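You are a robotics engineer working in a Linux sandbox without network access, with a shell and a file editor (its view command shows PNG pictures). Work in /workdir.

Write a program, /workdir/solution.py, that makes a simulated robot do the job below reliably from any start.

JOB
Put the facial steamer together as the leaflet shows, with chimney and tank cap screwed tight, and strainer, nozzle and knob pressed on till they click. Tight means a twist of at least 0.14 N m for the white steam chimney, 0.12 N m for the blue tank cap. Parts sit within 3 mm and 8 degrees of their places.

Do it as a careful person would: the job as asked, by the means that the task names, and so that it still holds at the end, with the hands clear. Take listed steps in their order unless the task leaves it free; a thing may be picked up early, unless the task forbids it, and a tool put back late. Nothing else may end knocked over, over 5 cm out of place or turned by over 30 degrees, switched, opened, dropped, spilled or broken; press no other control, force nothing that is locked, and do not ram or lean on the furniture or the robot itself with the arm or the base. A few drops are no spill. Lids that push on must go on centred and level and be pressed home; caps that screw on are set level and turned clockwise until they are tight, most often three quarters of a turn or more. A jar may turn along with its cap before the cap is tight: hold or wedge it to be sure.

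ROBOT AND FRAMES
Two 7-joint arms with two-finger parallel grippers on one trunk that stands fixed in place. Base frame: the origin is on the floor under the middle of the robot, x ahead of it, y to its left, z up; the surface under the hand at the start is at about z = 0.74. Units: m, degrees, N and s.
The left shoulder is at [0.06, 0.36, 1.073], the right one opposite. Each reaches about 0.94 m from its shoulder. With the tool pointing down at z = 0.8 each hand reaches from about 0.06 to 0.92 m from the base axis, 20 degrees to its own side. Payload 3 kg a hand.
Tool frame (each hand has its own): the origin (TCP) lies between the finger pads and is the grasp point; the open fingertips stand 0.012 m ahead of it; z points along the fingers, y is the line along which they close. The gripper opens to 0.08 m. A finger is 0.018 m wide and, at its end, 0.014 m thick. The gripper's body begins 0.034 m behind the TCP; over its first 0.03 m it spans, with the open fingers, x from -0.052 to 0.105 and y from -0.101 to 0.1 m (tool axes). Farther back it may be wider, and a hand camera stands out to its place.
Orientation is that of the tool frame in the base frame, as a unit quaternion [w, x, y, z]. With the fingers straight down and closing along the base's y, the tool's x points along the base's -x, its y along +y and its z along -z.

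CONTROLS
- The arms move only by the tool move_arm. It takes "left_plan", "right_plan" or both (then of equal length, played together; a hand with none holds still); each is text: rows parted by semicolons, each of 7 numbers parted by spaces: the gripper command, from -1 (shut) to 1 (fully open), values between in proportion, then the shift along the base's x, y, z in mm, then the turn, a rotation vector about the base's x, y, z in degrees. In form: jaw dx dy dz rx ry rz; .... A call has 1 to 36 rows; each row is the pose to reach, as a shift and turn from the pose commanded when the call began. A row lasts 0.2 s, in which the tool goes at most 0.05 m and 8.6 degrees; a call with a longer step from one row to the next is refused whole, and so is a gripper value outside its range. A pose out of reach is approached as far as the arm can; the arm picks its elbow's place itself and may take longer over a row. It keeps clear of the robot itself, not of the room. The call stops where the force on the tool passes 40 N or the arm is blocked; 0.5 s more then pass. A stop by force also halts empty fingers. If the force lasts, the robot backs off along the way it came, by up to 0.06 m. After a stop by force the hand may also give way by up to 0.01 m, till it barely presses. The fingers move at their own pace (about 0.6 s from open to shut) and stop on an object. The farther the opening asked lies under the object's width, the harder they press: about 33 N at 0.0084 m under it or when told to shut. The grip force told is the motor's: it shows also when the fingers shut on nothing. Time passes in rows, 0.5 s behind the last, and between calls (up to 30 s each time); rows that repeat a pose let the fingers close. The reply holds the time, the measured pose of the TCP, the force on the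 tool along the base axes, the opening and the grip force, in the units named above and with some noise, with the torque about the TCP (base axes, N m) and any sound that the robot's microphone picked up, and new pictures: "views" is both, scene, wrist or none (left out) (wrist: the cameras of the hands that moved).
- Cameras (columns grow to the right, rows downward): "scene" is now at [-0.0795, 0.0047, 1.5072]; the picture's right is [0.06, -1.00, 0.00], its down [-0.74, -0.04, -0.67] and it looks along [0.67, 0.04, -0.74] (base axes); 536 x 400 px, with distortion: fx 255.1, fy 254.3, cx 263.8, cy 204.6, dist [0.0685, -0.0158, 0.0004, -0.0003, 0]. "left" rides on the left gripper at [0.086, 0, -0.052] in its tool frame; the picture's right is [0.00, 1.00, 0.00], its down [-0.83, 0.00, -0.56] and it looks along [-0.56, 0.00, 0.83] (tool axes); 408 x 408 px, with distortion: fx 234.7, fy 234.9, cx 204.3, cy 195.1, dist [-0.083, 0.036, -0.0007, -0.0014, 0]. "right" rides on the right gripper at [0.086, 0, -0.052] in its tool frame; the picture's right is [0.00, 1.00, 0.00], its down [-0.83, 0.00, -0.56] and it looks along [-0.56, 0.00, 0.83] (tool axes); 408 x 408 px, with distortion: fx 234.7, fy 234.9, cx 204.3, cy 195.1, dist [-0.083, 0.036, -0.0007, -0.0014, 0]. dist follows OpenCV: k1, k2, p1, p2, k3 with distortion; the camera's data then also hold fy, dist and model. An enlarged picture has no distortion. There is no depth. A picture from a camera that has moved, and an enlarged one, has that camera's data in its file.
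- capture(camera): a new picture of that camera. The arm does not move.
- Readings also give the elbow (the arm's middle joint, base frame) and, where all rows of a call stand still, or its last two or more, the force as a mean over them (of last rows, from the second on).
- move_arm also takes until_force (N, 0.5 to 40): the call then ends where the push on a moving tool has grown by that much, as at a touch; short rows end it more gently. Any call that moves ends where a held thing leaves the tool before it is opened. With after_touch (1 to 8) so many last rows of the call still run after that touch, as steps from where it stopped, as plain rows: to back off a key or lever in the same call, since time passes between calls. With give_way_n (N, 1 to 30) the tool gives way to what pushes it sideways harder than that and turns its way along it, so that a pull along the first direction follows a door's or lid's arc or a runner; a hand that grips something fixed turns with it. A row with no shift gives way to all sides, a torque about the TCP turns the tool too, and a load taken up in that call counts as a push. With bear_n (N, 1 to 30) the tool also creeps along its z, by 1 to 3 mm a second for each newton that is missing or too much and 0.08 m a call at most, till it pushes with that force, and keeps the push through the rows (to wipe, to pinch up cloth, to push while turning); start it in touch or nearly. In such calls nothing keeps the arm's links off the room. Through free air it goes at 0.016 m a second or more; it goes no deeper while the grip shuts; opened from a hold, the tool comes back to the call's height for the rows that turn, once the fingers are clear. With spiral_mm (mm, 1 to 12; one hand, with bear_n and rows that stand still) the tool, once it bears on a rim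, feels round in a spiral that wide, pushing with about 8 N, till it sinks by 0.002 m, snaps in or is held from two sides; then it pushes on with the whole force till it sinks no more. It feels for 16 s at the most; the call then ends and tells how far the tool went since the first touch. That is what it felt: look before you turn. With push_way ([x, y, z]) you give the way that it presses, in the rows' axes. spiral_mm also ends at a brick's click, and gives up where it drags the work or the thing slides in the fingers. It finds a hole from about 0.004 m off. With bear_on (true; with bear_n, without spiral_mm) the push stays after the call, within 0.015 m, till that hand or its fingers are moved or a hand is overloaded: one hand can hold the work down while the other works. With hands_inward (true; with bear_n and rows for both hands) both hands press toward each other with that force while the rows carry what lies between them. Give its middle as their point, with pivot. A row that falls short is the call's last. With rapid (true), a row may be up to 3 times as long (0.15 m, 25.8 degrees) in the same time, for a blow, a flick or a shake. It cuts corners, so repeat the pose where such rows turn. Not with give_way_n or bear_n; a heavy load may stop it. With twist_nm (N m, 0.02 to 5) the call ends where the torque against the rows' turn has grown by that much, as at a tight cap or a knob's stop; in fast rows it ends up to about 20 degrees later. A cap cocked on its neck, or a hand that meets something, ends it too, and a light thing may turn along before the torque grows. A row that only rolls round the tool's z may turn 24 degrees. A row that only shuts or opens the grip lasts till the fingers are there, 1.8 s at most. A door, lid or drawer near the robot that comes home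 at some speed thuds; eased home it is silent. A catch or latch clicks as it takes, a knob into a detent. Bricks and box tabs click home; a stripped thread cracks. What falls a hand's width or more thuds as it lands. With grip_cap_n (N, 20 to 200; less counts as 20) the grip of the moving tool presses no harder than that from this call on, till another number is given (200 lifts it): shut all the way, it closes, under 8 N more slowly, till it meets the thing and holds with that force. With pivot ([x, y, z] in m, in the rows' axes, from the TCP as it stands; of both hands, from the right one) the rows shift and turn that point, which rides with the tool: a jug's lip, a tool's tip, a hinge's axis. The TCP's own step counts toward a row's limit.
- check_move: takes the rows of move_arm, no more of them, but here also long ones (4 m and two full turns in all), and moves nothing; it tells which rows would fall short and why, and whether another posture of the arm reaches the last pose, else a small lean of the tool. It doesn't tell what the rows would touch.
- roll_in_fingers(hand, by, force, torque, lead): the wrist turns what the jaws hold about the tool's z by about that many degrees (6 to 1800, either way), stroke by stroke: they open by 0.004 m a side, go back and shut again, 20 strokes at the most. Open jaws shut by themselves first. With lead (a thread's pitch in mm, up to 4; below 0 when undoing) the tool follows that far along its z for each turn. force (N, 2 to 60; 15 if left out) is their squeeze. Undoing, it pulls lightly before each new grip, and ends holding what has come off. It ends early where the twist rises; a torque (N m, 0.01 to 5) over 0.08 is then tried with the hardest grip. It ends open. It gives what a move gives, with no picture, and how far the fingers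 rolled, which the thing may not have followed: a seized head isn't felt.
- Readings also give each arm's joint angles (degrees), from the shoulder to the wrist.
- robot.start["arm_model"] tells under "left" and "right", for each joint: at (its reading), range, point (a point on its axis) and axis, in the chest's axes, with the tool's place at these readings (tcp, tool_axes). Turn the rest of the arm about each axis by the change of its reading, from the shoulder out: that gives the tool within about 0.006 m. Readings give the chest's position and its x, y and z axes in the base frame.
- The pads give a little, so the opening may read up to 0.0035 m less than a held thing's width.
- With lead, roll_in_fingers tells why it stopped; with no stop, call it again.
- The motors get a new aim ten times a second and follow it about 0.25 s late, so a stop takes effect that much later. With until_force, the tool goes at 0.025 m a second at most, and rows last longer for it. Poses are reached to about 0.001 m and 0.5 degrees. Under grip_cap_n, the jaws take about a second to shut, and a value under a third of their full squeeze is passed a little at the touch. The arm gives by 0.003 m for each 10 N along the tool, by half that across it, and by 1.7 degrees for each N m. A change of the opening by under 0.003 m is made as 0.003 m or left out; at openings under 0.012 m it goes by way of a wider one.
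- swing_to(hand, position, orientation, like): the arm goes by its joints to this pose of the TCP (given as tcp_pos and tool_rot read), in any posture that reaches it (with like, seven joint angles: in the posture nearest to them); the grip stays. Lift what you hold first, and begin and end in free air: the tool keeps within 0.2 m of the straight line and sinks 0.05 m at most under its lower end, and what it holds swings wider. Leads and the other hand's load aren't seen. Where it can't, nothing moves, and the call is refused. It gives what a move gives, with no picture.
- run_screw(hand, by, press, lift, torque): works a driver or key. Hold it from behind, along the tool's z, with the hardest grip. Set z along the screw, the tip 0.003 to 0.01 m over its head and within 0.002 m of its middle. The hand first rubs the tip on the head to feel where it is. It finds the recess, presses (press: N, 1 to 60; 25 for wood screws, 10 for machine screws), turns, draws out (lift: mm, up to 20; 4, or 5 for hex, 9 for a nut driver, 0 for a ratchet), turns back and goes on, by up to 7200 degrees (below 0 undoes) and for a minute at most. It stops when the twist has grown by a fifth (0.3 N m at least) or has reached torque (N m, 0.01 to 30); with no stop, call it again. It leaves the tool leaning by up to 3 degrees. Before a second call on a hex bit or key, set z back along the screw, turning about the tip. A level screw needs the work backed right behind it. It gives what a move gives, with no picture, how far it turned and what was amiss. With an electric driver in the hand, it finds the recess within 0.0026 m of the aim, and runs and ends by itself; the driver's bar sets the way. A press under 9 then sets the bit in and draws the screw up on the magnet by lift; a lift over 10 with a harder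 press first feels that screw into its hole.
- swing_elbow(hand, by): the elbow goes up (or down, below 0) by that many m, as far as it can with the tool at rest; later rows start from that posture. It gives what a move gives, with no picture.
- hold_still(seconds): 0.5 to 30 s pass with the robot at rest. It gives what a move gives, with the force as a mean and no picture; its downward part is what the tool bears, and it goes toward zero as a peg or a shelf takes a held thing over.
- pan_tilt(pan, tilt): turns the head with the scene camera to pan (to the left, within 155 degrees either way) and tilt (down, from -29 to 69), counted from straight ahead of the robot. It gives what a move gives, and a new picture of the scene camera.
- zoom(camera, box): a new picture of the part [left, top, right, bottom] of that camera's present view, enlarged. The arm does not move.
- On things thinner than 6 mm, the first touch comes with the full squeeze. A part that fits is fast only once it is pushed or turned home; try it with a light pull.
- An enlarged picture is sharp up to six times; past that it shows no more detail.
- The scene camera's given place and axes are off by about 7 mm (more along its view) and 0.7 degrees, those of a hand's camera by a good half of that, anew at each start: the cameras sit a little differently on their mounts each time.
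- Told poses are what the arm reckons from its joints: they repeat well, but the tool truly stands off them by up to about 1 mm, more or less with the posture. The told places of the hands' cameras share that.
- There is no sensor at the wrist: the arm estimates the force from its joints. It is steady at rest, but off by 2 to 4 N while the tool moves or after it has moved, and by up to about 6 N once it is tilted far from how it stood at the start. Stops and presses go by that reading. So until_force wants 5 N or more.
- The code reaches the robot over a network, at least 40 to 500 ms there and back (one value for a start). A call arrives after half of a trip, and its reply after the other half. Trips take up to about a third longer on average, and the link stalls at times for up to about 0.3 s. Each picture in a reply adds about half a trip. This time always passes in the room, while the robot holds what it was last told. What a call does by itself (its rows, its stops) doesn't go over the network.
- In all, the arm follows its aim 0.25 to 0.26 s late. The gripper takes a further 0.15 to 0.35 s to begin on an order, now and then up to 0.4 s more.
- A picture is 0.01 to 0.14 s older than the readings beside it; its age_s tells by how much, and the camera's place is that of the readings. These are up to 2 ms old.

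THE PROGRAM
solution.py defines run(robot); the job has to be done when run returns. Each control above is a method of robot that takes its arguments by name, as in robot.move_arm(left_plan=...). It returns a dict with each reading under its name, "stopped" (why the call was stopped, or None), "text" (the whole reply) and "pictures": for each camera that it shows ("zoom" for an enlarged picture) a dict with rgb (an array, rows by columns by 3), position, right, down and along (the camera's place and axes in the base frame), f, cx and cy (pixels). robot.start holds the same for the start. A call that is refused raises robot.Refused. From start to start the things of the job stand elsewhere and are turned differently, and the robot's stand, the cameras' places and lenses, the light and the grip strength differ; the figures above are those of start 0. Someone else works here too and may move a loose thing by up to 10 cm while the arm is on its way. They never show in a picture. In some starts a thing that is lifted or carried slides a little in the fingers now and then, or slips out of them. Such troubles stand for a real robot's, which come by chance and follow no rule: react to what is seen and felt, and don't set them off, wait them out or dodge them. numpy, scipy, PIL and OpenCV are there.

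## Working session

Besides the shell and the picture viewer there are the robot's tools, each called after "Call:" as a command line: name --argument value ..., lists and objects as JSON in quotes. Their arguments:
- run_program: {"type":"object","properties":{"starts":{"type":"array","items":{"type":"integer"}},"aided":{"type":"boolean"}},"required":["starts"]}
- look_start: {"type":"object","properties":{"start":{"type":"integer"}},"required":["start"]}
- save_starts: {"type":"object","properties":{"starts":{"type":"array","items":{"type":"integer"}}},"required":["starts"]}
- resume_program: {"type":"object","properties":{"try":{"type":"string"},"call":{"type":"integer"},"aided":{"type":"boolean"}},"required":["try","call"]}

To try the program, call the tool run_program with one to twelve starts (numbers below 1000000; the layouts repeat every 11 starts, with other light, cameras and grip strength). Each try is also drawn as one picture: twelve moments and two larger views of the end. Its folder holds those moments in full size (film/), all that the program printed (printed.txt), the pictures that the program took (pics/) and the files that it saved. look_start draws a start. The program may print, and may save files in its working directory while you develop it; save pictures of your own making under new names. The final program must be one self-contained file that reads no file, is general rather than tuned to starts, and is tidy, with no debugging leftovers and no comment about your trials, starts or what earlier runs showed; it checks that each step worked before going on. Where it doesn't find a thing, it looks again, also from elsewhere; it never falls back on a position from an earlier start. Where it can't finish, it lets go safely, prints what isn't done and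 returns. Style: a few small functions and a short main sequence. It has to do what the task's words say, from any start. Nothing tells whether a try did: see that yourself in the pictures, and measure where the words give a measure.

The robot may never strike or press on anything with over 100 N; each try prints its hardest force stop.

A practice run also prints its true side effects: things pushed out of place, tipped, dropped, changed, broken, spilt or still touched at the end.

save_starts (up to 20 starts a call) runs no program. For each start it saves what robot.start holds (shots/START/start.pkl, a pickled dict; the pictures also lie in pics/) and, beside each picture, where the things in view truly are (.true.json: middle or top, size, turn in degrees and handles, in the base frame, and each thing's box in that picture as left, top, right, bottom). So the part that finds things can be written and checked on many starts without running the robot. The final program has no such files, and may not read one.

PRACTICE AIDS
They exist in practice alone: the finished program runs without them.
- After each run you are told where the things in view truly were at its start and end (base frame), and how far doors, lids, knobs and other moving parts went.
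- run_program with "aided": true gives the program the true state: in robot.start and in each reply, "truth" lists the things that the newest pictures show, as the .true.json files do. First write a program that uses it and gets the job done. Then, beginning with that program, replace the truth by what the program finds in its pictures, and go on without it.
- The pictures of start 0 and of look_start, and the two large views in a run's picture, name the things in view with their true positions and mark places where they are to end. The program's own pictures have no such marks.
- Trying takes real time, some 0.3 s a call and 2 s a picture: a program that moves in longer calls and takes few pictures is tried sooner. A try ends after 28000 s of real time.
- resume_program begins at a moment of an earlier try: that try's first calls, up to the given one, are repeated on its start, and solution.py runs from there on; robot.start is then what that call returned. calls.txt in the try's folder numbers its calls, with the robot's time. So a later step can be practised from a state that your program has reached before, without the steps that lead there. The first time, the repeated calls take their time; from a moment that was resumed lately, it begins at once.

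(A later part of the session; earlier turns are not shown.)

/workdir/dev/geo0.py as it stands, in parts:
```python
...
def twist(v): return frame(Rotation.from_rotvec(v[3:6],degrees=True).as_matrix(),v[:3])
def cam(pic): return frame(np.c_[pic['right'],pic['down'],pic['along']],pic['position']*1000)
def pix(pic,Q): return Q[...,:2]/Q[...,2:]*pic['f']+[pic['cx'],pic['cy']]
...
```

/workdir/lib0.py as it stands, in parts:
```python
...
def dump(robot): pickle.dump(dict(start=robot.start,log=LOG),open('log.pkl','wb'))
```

View /workdir/pics/m.png

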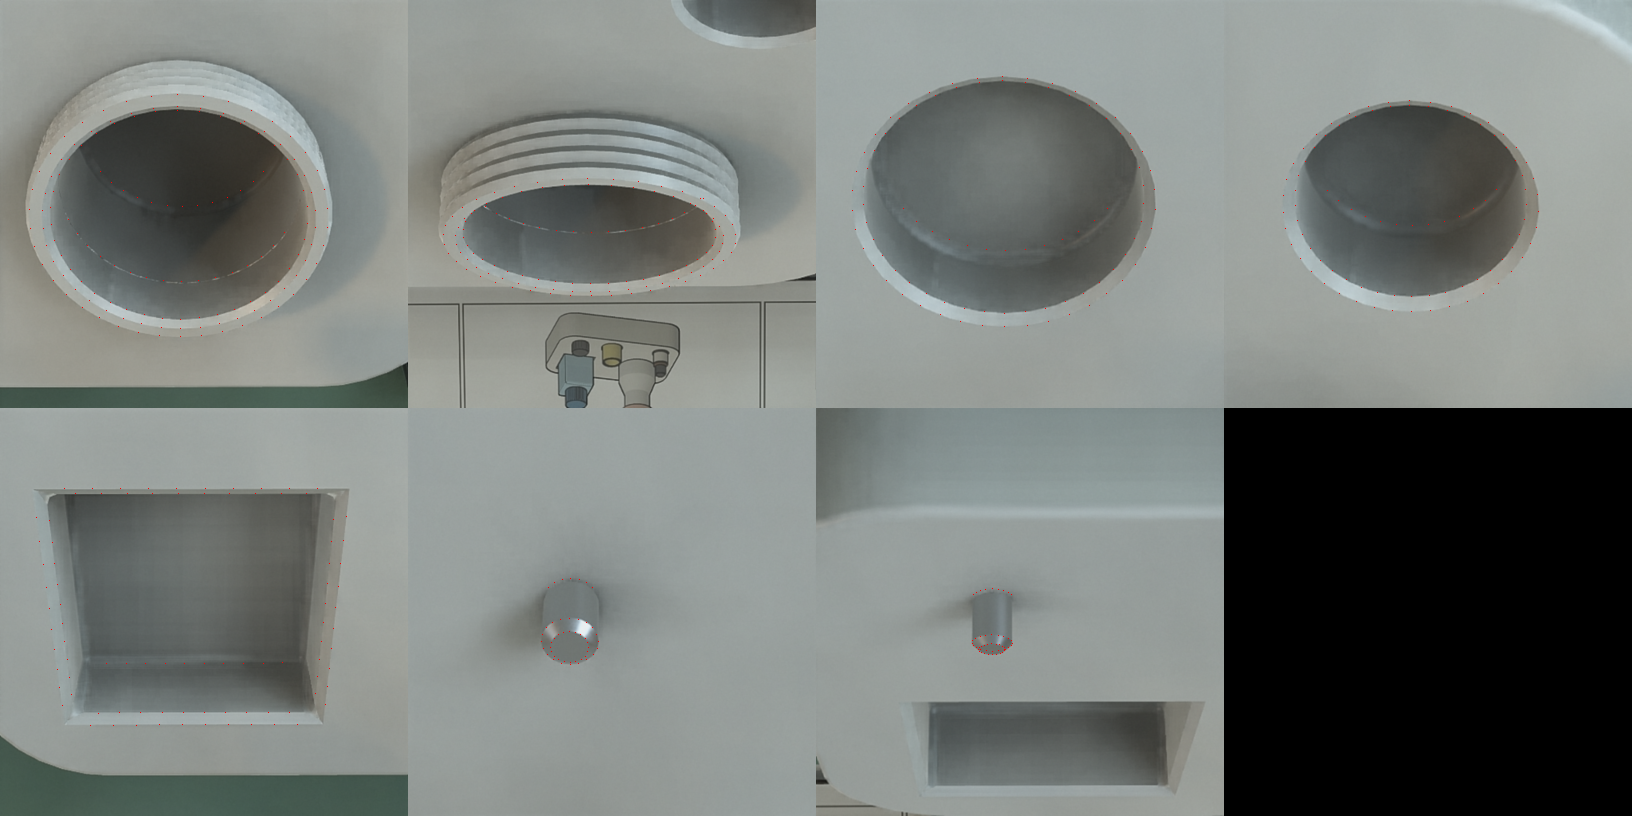

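```bash
mkdir -p /workdir/src && cd /workdir/src && cat > a_geometry.py <<'E'
"""Assembles the facial steamer in the order of its leaflet.

Every part is found by matching its outline in the hand cameras' pictures, picked with a grasp that
is planned clear of its neighbours, stood up or handed over where needed, and fitted by feel.
Lengths are in mm, angles in degrees, poses are 4x4 matrices.
"""
from dataclasses import dataclass
from functools import cached_property, lru_cache

import cv2
import numpy as np
from scipy.spatial.transform import Rotation


# ---------------------------------------------------------------- poses

inverse = np.linalg.inv


def frame(rotation, place=(0, 0, 0)):
    pose = np.eye(4)
    pose[:3, :3], pose[:3, 3] = rotation, place
    return pose


def shift(x, y, z):
    return frame(np.eye(3), (x, y, z))


def turn(x=0, y=0, z=0):
    return frame(cv2.Rodrigues(np.radians([x, y, z], dtype=float))[0])


def nudge(step):
    """The pose for three shifts and a rotation vector."""
    return shift(*step[:3]) @ turn(*step[3:6])


def carry(pose, points):
    """Points taken through a pose, or through each of a stack of poses."""
    return points @ np.swapaxes(pose[..., :3, :3], -1, -2) + pose[..., None, :3, 3]


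def length(vectors):
    return np.sqrt(np.einsum("...i,...i", vectors, vectors))


def unit(vectors):
    return vectors / (length(vectors)[..., None] + 1e-9)


def tilt_of(pose):
    """Angle between a pose's z axis and the vertical."""
    return np.degrees(np.arccos(np.clip(pose[..., 2, 2], -1, 1)))


def bearing(vector):
    return np.degrees(np.arctan2(vector[1], vector[0]))


DOWN = turn(y=180)


# ---------------------------------------------------------------- shapes

class Piece:
    """A profile of (radius, height) points swept round a rectangle, or round a point."""

    def __init__(self, profile, at=(0, 0, 0), core=(0, 0), hollow=False):
        self.profile = np.array(profile, float)
        self.at, self.core, self.hollow = np.array(at, float), np.array(core, float), hollow

    @cached_property
    def field(self):
        """Signed distances from the profile on a grid: the grid, its origin and its cell size."""
        low, high = self.profile.min(0) - 12, self.profile.max(0) + 12
        cell = max(high - low) / 240
        grid = np.stack(np.meshgrid(*(np.arange(a, b, cell) for a, b in zip(low, high)), indexing="ij"), -1)
        outline = np.where(self.profile * (1, 0) + (0, 1) == 0, -1e3, self.profile)
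        gap, inside = np.full(grid.shape[:2], np.inf), np.zeros(grid.shape[:2], bool)
        for a, b in zip(outline, np.roll(outline, -1, 0)):
            along = np.clip((grid - a) @ (b - a) / ((b - a) @ (b - a) + 1e-9), 0, 1)
            gap = np.minimum(gap, length(grid - a - along[..., None] * (b - a)))
            if a[1] != b[1]:
                crossing = a[0] + (grid[..., 1] - a[1]) * (b[0] - a[0]) / (b[1] - a[1])
                inside ^= ((a[1] > grid[..., 1]) != (b[1] > grid[..., 1])) & (grid[..., 0] < crossing)
        return np.where(inside, -gap, gap).astype(np.float32), low, cell

    def distance(self, points):
        grid, low, cell = self.field
        x, y = (np.maximum(abs(points[..., i] - self.at[i]) - self.core[i], 0) for i in (0, 1))
        row, column = (np.hypot(x, y) - low[0]) / cell, (points[..., 2] - self.at[2] - low[1]) / cell
        i, j = np.minimum(row, len(grid) - 1), np.clip(column, 0, grid.shape[1] - 1)
        return grid[(i + .5).astype(int), (j + .5).astype(int)] + cell * np.hypot(row - i, column - j)

    def loop(self, radius, height, spacing):
        """Points and directions along the line that one profile point sweeps."""
        count = 4 * int(np.ceil(np.pi * radius / 2 / spacing))
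        angle = (np.arange(count) + .5) * 2 * np.pi / count
        outward = np.c_[np.cos(angle), np.sin(angle)]
        places, normals = [np.sign(outward) * self.core + radius * outward], [outward]
        for normal in np.array([(1, 0), (0, 1), (-1, 0), (0, -1)]):
            half = self.core @ abs(normal[::-1])
            steps = np.arange(spacing / 2 - half, half, spacing)[:, None]
            places.append(normal * (self.core + radius) + steps * normal[::-1])
            normals.append(normal + 0 * steps)
        places, normals = np.vstack(places), np.vstack(normals)
        level = np.zeros(len(places))
        return np.c_[places, level + height] + self.at, np.c_[-normals[:, 1], normals[:, 0], level]

    def limbs(self, eye, spacing):
        """Points and directions along the lines where the curved walls turn away from the eye."""
        corners = {(x * self.core[0], y * self.core[1]) for x in (-1, 1) for y in (-1, 1)}
        for (r0, z0), (r1, z1) in zip(self.profile, self.profile[1:]):
            if z1 - z0 < max(2, spacing / 2) or self.hollow:
                continue
            for corner in corners:
                seen = eye - self.at - (*corner, 0)
                cosine = (r0 + (r1 - r0) / (z1 - z0) * (seen[2] - z0)) / (np.hypot(*seen[:2]) + 1e-9)
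                for side in (-1, 1) if abs(cosine) < 1 else ():
                    angle = np.arctan2(seen[1], seen[0]) + side * np.arccos(cosine)
                    outward = np.array([np.cos(angle), np.sin(angle)])
                    if min(outward * corner) >= 0:
                        a, b = np.r_[corner + r0 * outward, z0], np.r_[corner + r1 * outward, z1]
                        count = int(np.ceil(length(b - a) / spacing))
                        steps = (np.arange(count)[:, None] + .5) / count
                        yield a + steps * (b - a) + self.at, unit(b - a) + 0 * steps

    def edges(self, eye, spacing):
        sides = unit(np.diff(self.profile, axis=0, prepend=self.profile[-1:], append=self.profile[:1]))
        sharp = (sides[:-1] * sides[1:]).sum(1) < .9
        loops = [self.loop(r, z, spacing) for r, z in self.profile[sharp] if r > 0]
        return loops + list(self.limbs(eye, spacing))


class Solid:
    """Pieces joined, with the hollow ones cut out."""

    def __init__(self, *pieces):
        self.pieces = pieces
        full = [p for p in pieces if not p.hollow]
        self.low = np.min([p.at + np.r_[-p.core - p.profile[:, 0].max(), p.profile[:, 1].min()] for p in full], 0)
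        self.high = np.max([p.at + np.r_[p.core + p.profile[:, 0].max(), p.profile[:, 1].max()] for p in full], 0)
        self.middle, self.reach = (self.low + self.high) / 2, length(self.high - self.low) / 2

    def distance(self, points):
        gap = np.inf
        for piece in self.pieces:
            gap = np.maximum(gap, -piece.distance(points)) if piece.hollow else np.minimum(gap, piece.distance(points))
        return gap

    def hides(self, points, eye, margin=-.3):
        """For each point, whether this solid stands between it and the eye."""
        way = unit(eye - points)
        faces = (np.array([self.low - 2, self.high + 2])[:, None] - points) / (way + 1e-9)
        enter, leave = np.maximum(faces.min(0).max(1), .8), faces.max(0).min(1)
        hidden = enter < leave
        if hidden.any():
            steps = np.arange(0, (leave - enter)[hidden].max(), 1.6)
            rays = points[hidden, None] + (enter[hidden, None] + steps)[..., None] * way[hidden, None]
            hidden[hidden] = self.distance(rays).min(1) < margin
        return hidden

    def edges(self, eye, spacing):
        """Points, directions and weights along the edges that the eye sees; outlines weigh most."""
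        points, ways = map(np.vstack, zip(*(line for piece in self.pieces for line in piece.edges(eye, spacing))))
        seen = (abs(self.distance(points)) < .6) & ~self.hides(points, eye)
        points, ways = points[seen], ways[seen]
        outline = self.distance(points + 2.5 * unit(points - eye)) > -.25
        return points, ways, np.where(outline, 1, .4)


def box(x, y, z, corner=.5):
    """A block that spans the given ranges."""
    core = (x[1] - x[0]) / 2 - corner, (y[1] - y[0]) / 2 - corner
    return Piece([(0, z[0]), (corner, z[0]), (corner, z[1]), (0, z[1])], (np.mean(x), np.mean(y), 0), core)


def pocket(x, y, radius, depth, chamfer=1.2, top=0, core=0):
    profile = [(0, -depth), (radius, -depth), (radius, top - chamfer), (radius + chamfer, top),
               (radius + chamfer, top + 3), (0, top + 3)]
    return Piece(profile, (x, y, 0), (core, core), hollow=True)


def turned(*profile):
    return Solid(Piece(profile))
E
cat > ../dev/shapes0.py <<'E'
PROF=dict(
boiler=[(0,0),(21,0),(22,1),(22,48),(21,49),(19.3,49),(18.4,48),(18.4,3),(0,3)],
filter=[(0,0),(16.6,0),(17.6,1),(17.6,30.5),(6.7,30.5),(6.7,61),(5.7,62),(0,62)],
ring=[(22.3,0),(27,0),(27,7.3),(26.3,8),(23.2,8),(22.3,7.1)],
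chimney=[(27.5,0),(30.8,0),(30.8,32),(21,55),(21,87),(17.7,87),(17.7,94),(16.9,95),(15.6,95),(14.6,94),(14.6,55),(27.5,30)],
basket=[(0,0),(13.2,0),(14.2,1),(14.2,17),(17.5,17),(17.5,26),(16.6,27),(11.8,27),(10.6,25.8),(10.6,3),(0,3)],
stone=[(0,0),(8.2,0),(10,1.8),(10,32),(8,34),(0,34)],
nozzle=[(18.2,0),(25.8,0),(25.8,10),(21.7,10),(21.7,35),(20.7,36),(0,36),(0,33),(18.2,33)],
strainer=[(6.7,0),(9.3,0),(10.3,1),(10.3,26),(13.3,26),(13.3,33),(12.3,34),(8.7,34),(6.7,32)],
cap=[(14.3,0),(17.8,0),(17.8,26),(16.8,27),(0,27),(0,24),(14.3,24)],
knob=[(3.2,0),(13.8,0),(13.8,16),(12.8,17),(0,17),(0,10),(3.2,10)],
cup=[(0,0),(15,0),(16,1),(16,39.2),(15.2,40),(13.8,40),(13,39.2),(13,3),(0,3)],
vial=[(0,0),(11,0),(12,1),(12,36.5),(8.1,40),(8.1,55),(7.2,56),(0,56)],
hood=[(22.3,0),(25,0),(25,22),(52,69),(52,82),(49,82),(49,69.5),(22.3,23)])
FULL=dict(boiler='steel boiler cup',filter='blue scale filter',ring='orange seal ring',chimney='white steam chimney',basket='gold aroma basket',stone='red aroma stone',nozzle='pink steam nozzle',tank='blue water tank',strainer='grey tank strainer',cap='blue tank cap',knob='black steam knob',cup='yellow measuring cup',vial='rose oil vial',hood='flared face hood')
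SHORT={v:k for k,v in FULL.items()}
E
cat > c_vision.py <<'E'


# ---------------------------------------------------------------- fitting outlines to pictures

class View:
    """A picture, with the pose of its camera and the things that may hide others in it."""

    def __init__(self, picture, mount_error=np.eye(4), screens=()):
        self.rgb, self.focal = picture["rgb"], picture["f"]
        self.centre = np.array([picture["cx"], picture["cy"]])
        axes = np.c_[picture["right"], picture["down"], picture["along"]]
        self.told = frame(axes, np.array(picture["position"]) * 1000)
        self.camera, self.screens = self.told @ mount_error, list(screens)

    def smooth(self):
        return cv2.GaussianBlur(self.rgb.astype(np.float32), (0, 0), .8)

    def pixels(self, points, pose=np.eye(4)):
        """Where points of a thing at that pose show in the picture."""
        seen = carry(inverse(self.camera) @ pose, points)
        return seen[..., :2] / np.maximum(seen[..., 2:], 1) * self.focal + self.centre

    def shows(self, pixels, border=3):
        return ((pixels > border) & (pixels < np.array(self.rgb.shape[1::-1]) - 1 - border)).all(-1)

    def scale(self, place):
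        """Pixels to a millimetre at that place."""
        return self.focal / max((place - self.camera[:3, 3]) @ self.camera[:3, 2], 1)

    def edges(self, solid, pose, others=()):
        """The solid's edge points that this picture shows, with their normals in it and weights."""
        eye = self.camera[:3, 3]
        spacing = max(6 / self.scale(carry(pose, solid.middle)[0]), solid.reach / 25)
        points, ways, weights = solid.edges(carry(inverse(pose), eye)[0], spacing)
        pixels = self.pixels(points, pose)
        seen = self.shows(pixels)
        for other, place in [*self.screens, *others]:
            back = inverse(place)
            seen[seen] = ~other.hides(carry(back @ pose, points[seen]), carry(back, eye)[0], .3)
        along = unit(self.pixels(points + .1 * ways, pose) - pixels)
        return points[seen], along[seen, ::-1] * (1, -1), weights[seen]


def steps_across(image, pixels, normals, reach):
    """Offsets and strengths (0 to 1) of the colour steps along each point's normal."""
    offsets = np.arange(-reach - 2, reach + 3)
    line = pixels[:, None] + offsets[:, None] * normals[:, None]
    spots = [(line + side * normals[:, None, ::-1] * (1, -1)).astype(np.float32) for side in (-2, 0, 2)]
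    colour = sum(cv2.remap(image, spot, None, cv2.INTER_LINEAR, borderMode=cv2.BORDER_REPLICATE) for spot in spots) / 3
    step = length(colour[:, 2:] - colour[:, :-2])
    before, here, after = step[:, :-2], step[:, 1:-1], step[:, 2:]
    peak = (here >= before) & (here > after)
    exact = offsets[2:-2] + peak * .5 * (before - after) / np.minimum(before - 2 * here + after, -1e-6)
    faint = 3 + .03 * colour[:, 2:-2].mean(-1)
    return exact, peak * here ** 2 / (here ** 2 + faint ** 2)


def fit(solid, views, pose_in, spread, blurs, others=()):
    """The parameters, about zero within their spread, that lay the solid's edges on the pictures'.

    pose_in(parameters, view) is the solid's pose; each blur is the slack (mm) of one round.
    Also returns the share of its edges that was found in the last round.
    """
    values, prior, share = np.zeros(len(spread)), np.diag(1 / np.square(spread, dtype=float)), 0
    images = [view.smooth() for view in views]
    for blur in blurs:
        sights = []
        for view, image in zip(views, images):
            pose = pose_in(values, view)
            points, normals, weights = view.edges(solid, pose, others)
            if len(points) > 5:
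                pixels = view.pixels(points, pose)
                slack = max(blur * view.scale(carry(pose, solid.middle)[0]), .8)
                probes = np.array([pose_in(values + .01 * probe, view) for probe in np.eye(len(values))])
                slopes = ((view.pixels(points, probes) - pixels) * normals).sum(-1).T / .01
                sights.append((slopes, weights, slack, *steps_across(image, pixels, normals, int(3 * slack))))
        step = np.zeros(len(values))
        for _ in range(4):
            matrix, pull, found, total = prior.copy(), -prior @ values, 0, 1e-9
            for slopes, weights, slack, offsets, strengths in sights:
                belief = strengths * np.exp(-.5 * ((offsets - (slopes @ step)[:, None]) / slack) ** 2)
                trust = weights / (belief.sum(1) + .25) / slack ** 2
                matrix += slopes.T @ (slopes * (trust * belief.sum(1))[:, None])
                pull += slopes.T @ (trust * (belief * offsets).sum(1))
                found, total = found + weights @ belief.max(1), total + weights.sum()
            step, share = np.linalg.solve(matrix, pull), found / total
        values += step
    return values, share
E
cat > ../dev/common.py <<'E'
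import os
os.environ['OPENBLAS_NUM_THREADS']='1'
import pickle,sys,time,glob
from PIL import Image,ImageDraw
for _f in sorted(glob.glob('/workdir/src/[a-z]_*.py')): exec(compile(open(_f).read(),_f,'exec'))
from shapes0 import FULL,SHORT
np.set_printoptions(suppress=True,linewidth=200,precision=2)
def overlay(view,items,size=408,others=()):
    k=size/view.rgb.shape[0]
    im=Image.fromarray(view.rgb).resize((int(view.rgb.shape[1]*k),size),Image.BICUBIC);d=ImageDraw.Draw(im)
    for solid,pose in items:
        P,n,w=view.edges(solid,pose,others)
        for (u,v),a in zip((view.pixels(P,pose)+.5)*k-.5,w): d.rectangle((round(u),round(v),round(u)+(size>500),round(v)+(size>500)),fill=(255,0,0) if a>.5 else (0,255,255))
    return im
def sheet(ims,cols,name='/workdir/pics/m.png'):
    w=max(i.width for i in ims);h=max(i.height for i in ims)
    W=Image.new('RGB',(w*cols,h*((len(ims)+cols-1)//cols)))
    for i,im in enumerate(ims): W.paste(im,((i%cols)*w,(i//cols)*h))
    W.save(name)
E
cat > b_models.py <<'E'


# ---------------------------------------------------------------- the steamer

# The base's frame lies in the middle of its top face, x away from its label.
WELL, SQUARE, PIN, BIG_POCKET, SMALL_POCKET = (16, 47), (26, -58), (-43, -68), (-41, -12), (-43, 73)
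BASE = Solid(Piece([(0, -45), (28, -45), (28, -.6), (0, 0)], core=(41.8, 76.6)),
             Piece([(0, -1), (26.8, -1), (26.8, 11.2), (26, 12), (0, 12)], (*WELL, 0)),
             Piece([(0, -1), (3, -1), (3, 7.6), (2, 8.6), (0, 8.6)], (*PIN, 0)),
             pocket(*WELL, 22.55, 28, top=12), pocket(*SQUARE, 1, 19, chamfer=1.8, core=24.5),
             pocket(*BIG_POCKET, 16.6, 15), pocket(*SMALL_POCKET, 12.55, 16))
E
cd ../dev; cat > cal2.py <<'E'
from common import *
out={}
for s in range(11):
    d=pickle.load(open(f'../runs/006_start{s}/log.pkl','rb'))
    b=[t for t in d['start']['truth'] if t['name']=='steamer base'][0]['centre'];B=shift(b[0]*1000,b[1]*1000,793)
    out[s]={}
    for side in('left','right'):
        V=[View(l['pic']) for l in d['log'] if l['tag']=='base' and l['side']==side]
        t0=time.time()
        x,sh=fit(BASE,V,lambda x,v:v.told@inverse(nudge(x[4:]))@inverse(v.told)@B@nudge([*x[:3],0,0,x[3]]),[5,5,5,2,5,5,5,.5,.5,.5],(6,4,3,2,1.5,1,.7,.5,.5))
        out[s][side]=nudge(x[4:]);out[s]['base'+side]=B@nudge([*x[:3],0,0,x[3]])
        res=[]
        for v in V:
            v.camera=v.told@out[s][side]
            y,sh2=fit(BASE,[v],lambda y,v:out[s]['base'+side]@nudge([*y[:3],0,0,y[3]]),[3,3,3,1],(1,.6,.4));res.append(y[:3])
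        print(s,side,x,round(sh,2),'%.1fs'%(time.time()-t0),np.abs(res).max(0))
pickle.dump(out,open('cal.pkl','wb'))
sheet([overlay(v,[(BASE,out[s]['baseright'])],612) for v in V[1:4]],3)
E
python3 cal2.py
```

```text
0 left [-0.23  0.31  1.27  0.05 -2.98 -0.28 -6.27 -0.11  0.11  0.24] 0.72 3.3s [0.25 0.26 0.57]
0 right [-0.   -1.63  1.62 -0.24  2.8  -0.22 -4.52 -0.48 -0.58  0.16] 0.7 3.0s [0.45 0.25 0.5 ]
1 left [ 0.35  0.8   1.48  0.01 -0.5   4.07  2.69 -0.16  0.11  0.31] 0.71 2.9s [0.35 0.52 0.69]
1 right [-0.3   1.    1.44  0.12 -0.86 -1.84  1.38 -0.12  0.18 -0.29] 0.72 3.4s [0.17 0.29 0.5 ]
2 left [ 0.3   0.21  1.89  0.09 -1.3  -0.99 -2.22  0.53  0.38 -0.48] 0.67 2.7s [0.27 0.35 0.37]
2 right [ 0.69 -0.36  1.86 -0.13  2.43  1.7   5.17  0.16 -0.33  0.23] 0.68 2.5s [0.22 0.49 0.56]
3 left [ 0.66  0.62  1.64 -0.01  1.47  1.3   1.67  0.12 -0.16  0.44] 0.73 2.7s [0.21 0.53 0.54]
3 right [-0.39  0.51  1.5  -0.05  4.86 -3.7  -1.25  0.16 -0.39 -0.43] 0.74 2.7s [0.08 0.15 0.26]
4 left [ 0.02  0.14  1.35  0.04  0.42  6.96 -5.22 -0.36  0.17 -0.04] 0.68 5.3s [0.22 0.45 0.51]
4 right [-0.52 -1.05  2.06 -0.2  -1.27  0.13  6.09 -0.27 -0.27  0.34] 0.69 4.9s [0.6  0.39 0.55]
5 left [-0.33 -0.45  1.7  -0.01  1.93  0.25  5.64 -0.43  0.07  0.13] 0.72 5.5s [0.2  0.24 0.31]
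5 right [-0.79 -0.37  1.33 -0.35 -0.78  1.69  4.31 -0.57 -0.7   0.3 ] 0.75 3.6s [0.33 0.2  0.23]
6 left [-0.51  0.18  1.63 -0.02  1.04  0.09 -1.85 -0.25  0.07  0.34] 0.74 2.2s [0.14 0.38 0.55]
6 right [ 0.2  -0.16  1.78 -0.17 -3.05 -4.12  6.43 -0.14 -0.26  0.54] 0.71 2.2s [0.2  0.38 0.19]
7 left [  0.16  -0.61   1.98  -0.22   6.51   1.59 -10.39  -0.07  -0.68   0.02] 0.71 2.7s [0.4  0.2  0.41]
7 right [-0.08 -1.08  2.18 -0.11 -2.91 -3.27  1.79 -0.01 -0.26 -0.34] 0.73 3.3s [0.16 0.31 0.42]
8 left [-0.62  0.03  0.98  0.08  0.06 -3.25 -4.28 -0.45  0.11 -0.19] 0.71 4.9s [0.48 0.2  0.4 ]
8 right [-0.01  1.96  1.66 -0.01  3.78 -2.35  6.66  0.3   0.29 -0.52] 0.7 5.2s [0.44 0.95 0.68]
9 left [  0.22   0.32   1.94   0.13  -2.39   2.62 -10.44   0.2    0.2   -0.18] 0.7 4.6s [0.17 0.31 0.72]
9 right [ 0.27  0.74  1.92  0.04 -0.63  3.94 -8.34  0.19 -0.24 -0.07] 0.75 5.5s [0.23 0.16 0.22]
10 left [ 0.64  1.03  1.69 -0.07  2.01  0.45  1.16 -0.5   0.02 -0.07] 0.7 3.8s [0.19 0.37 0.44]
10 right [-0.77 -0.08  1.93 -0.12 -4.53 -1.06  1.95 -0.34 -0.18  0.42] 0.71 2.6s [0.67 0.21 0.41]
```

View /workdir/pics/m.png

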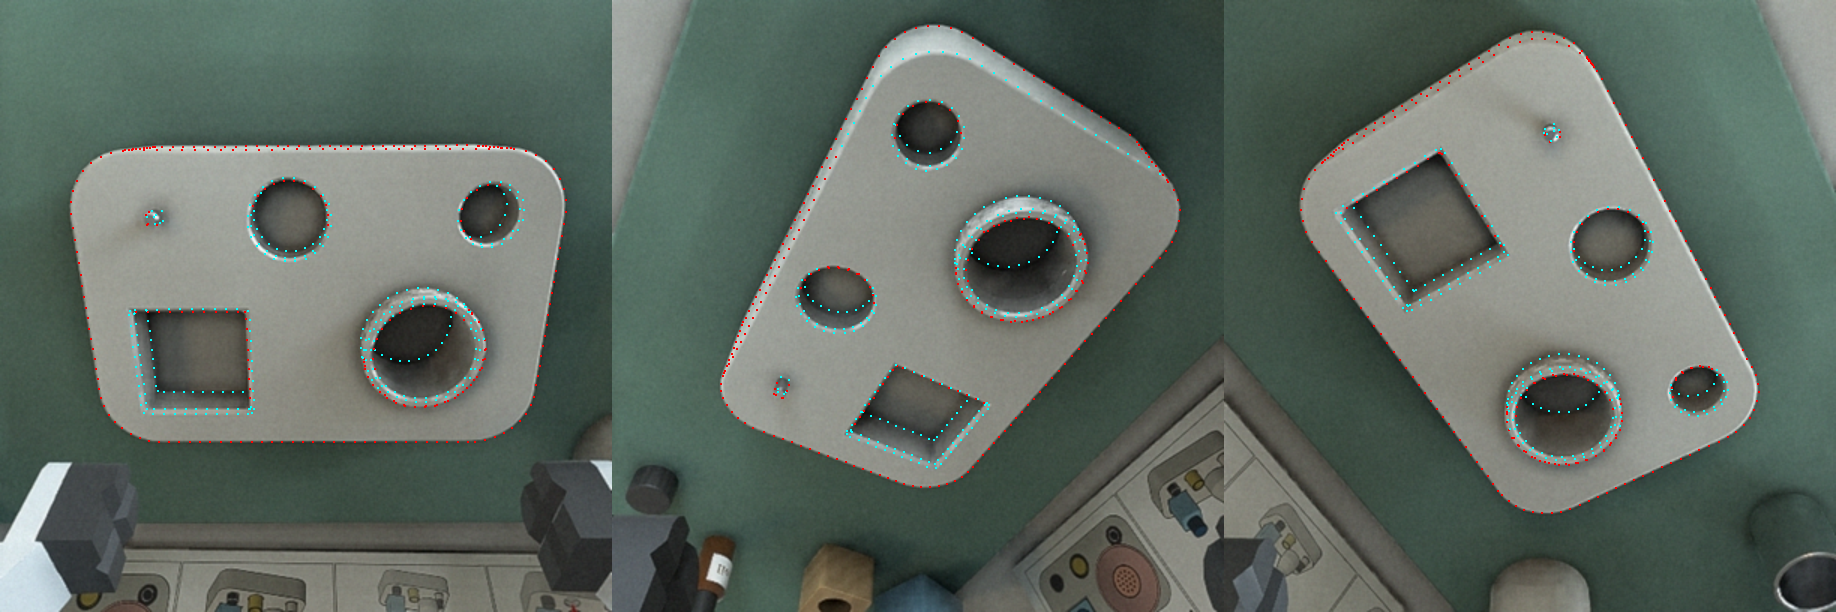

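```bash
cd /workdir; ls; wc -l src/* dev/*.py lib0.py solution.py
```

```text
dev
lib0.py
mont.py
pics
runs
shots
solution.py
src
start0
  186 src/a_geometry.py
   11 src/b_models.py
   88 src/c_vision.py
   18 dev/cal2.py
   19 dev/common.py
   44 dev/feat.py
   58 dev/fitbase.py
   33 dev/geo0.py
   16 dev/shapes0.py
   49 lib0.py
  112 solution.py
  634 total
```

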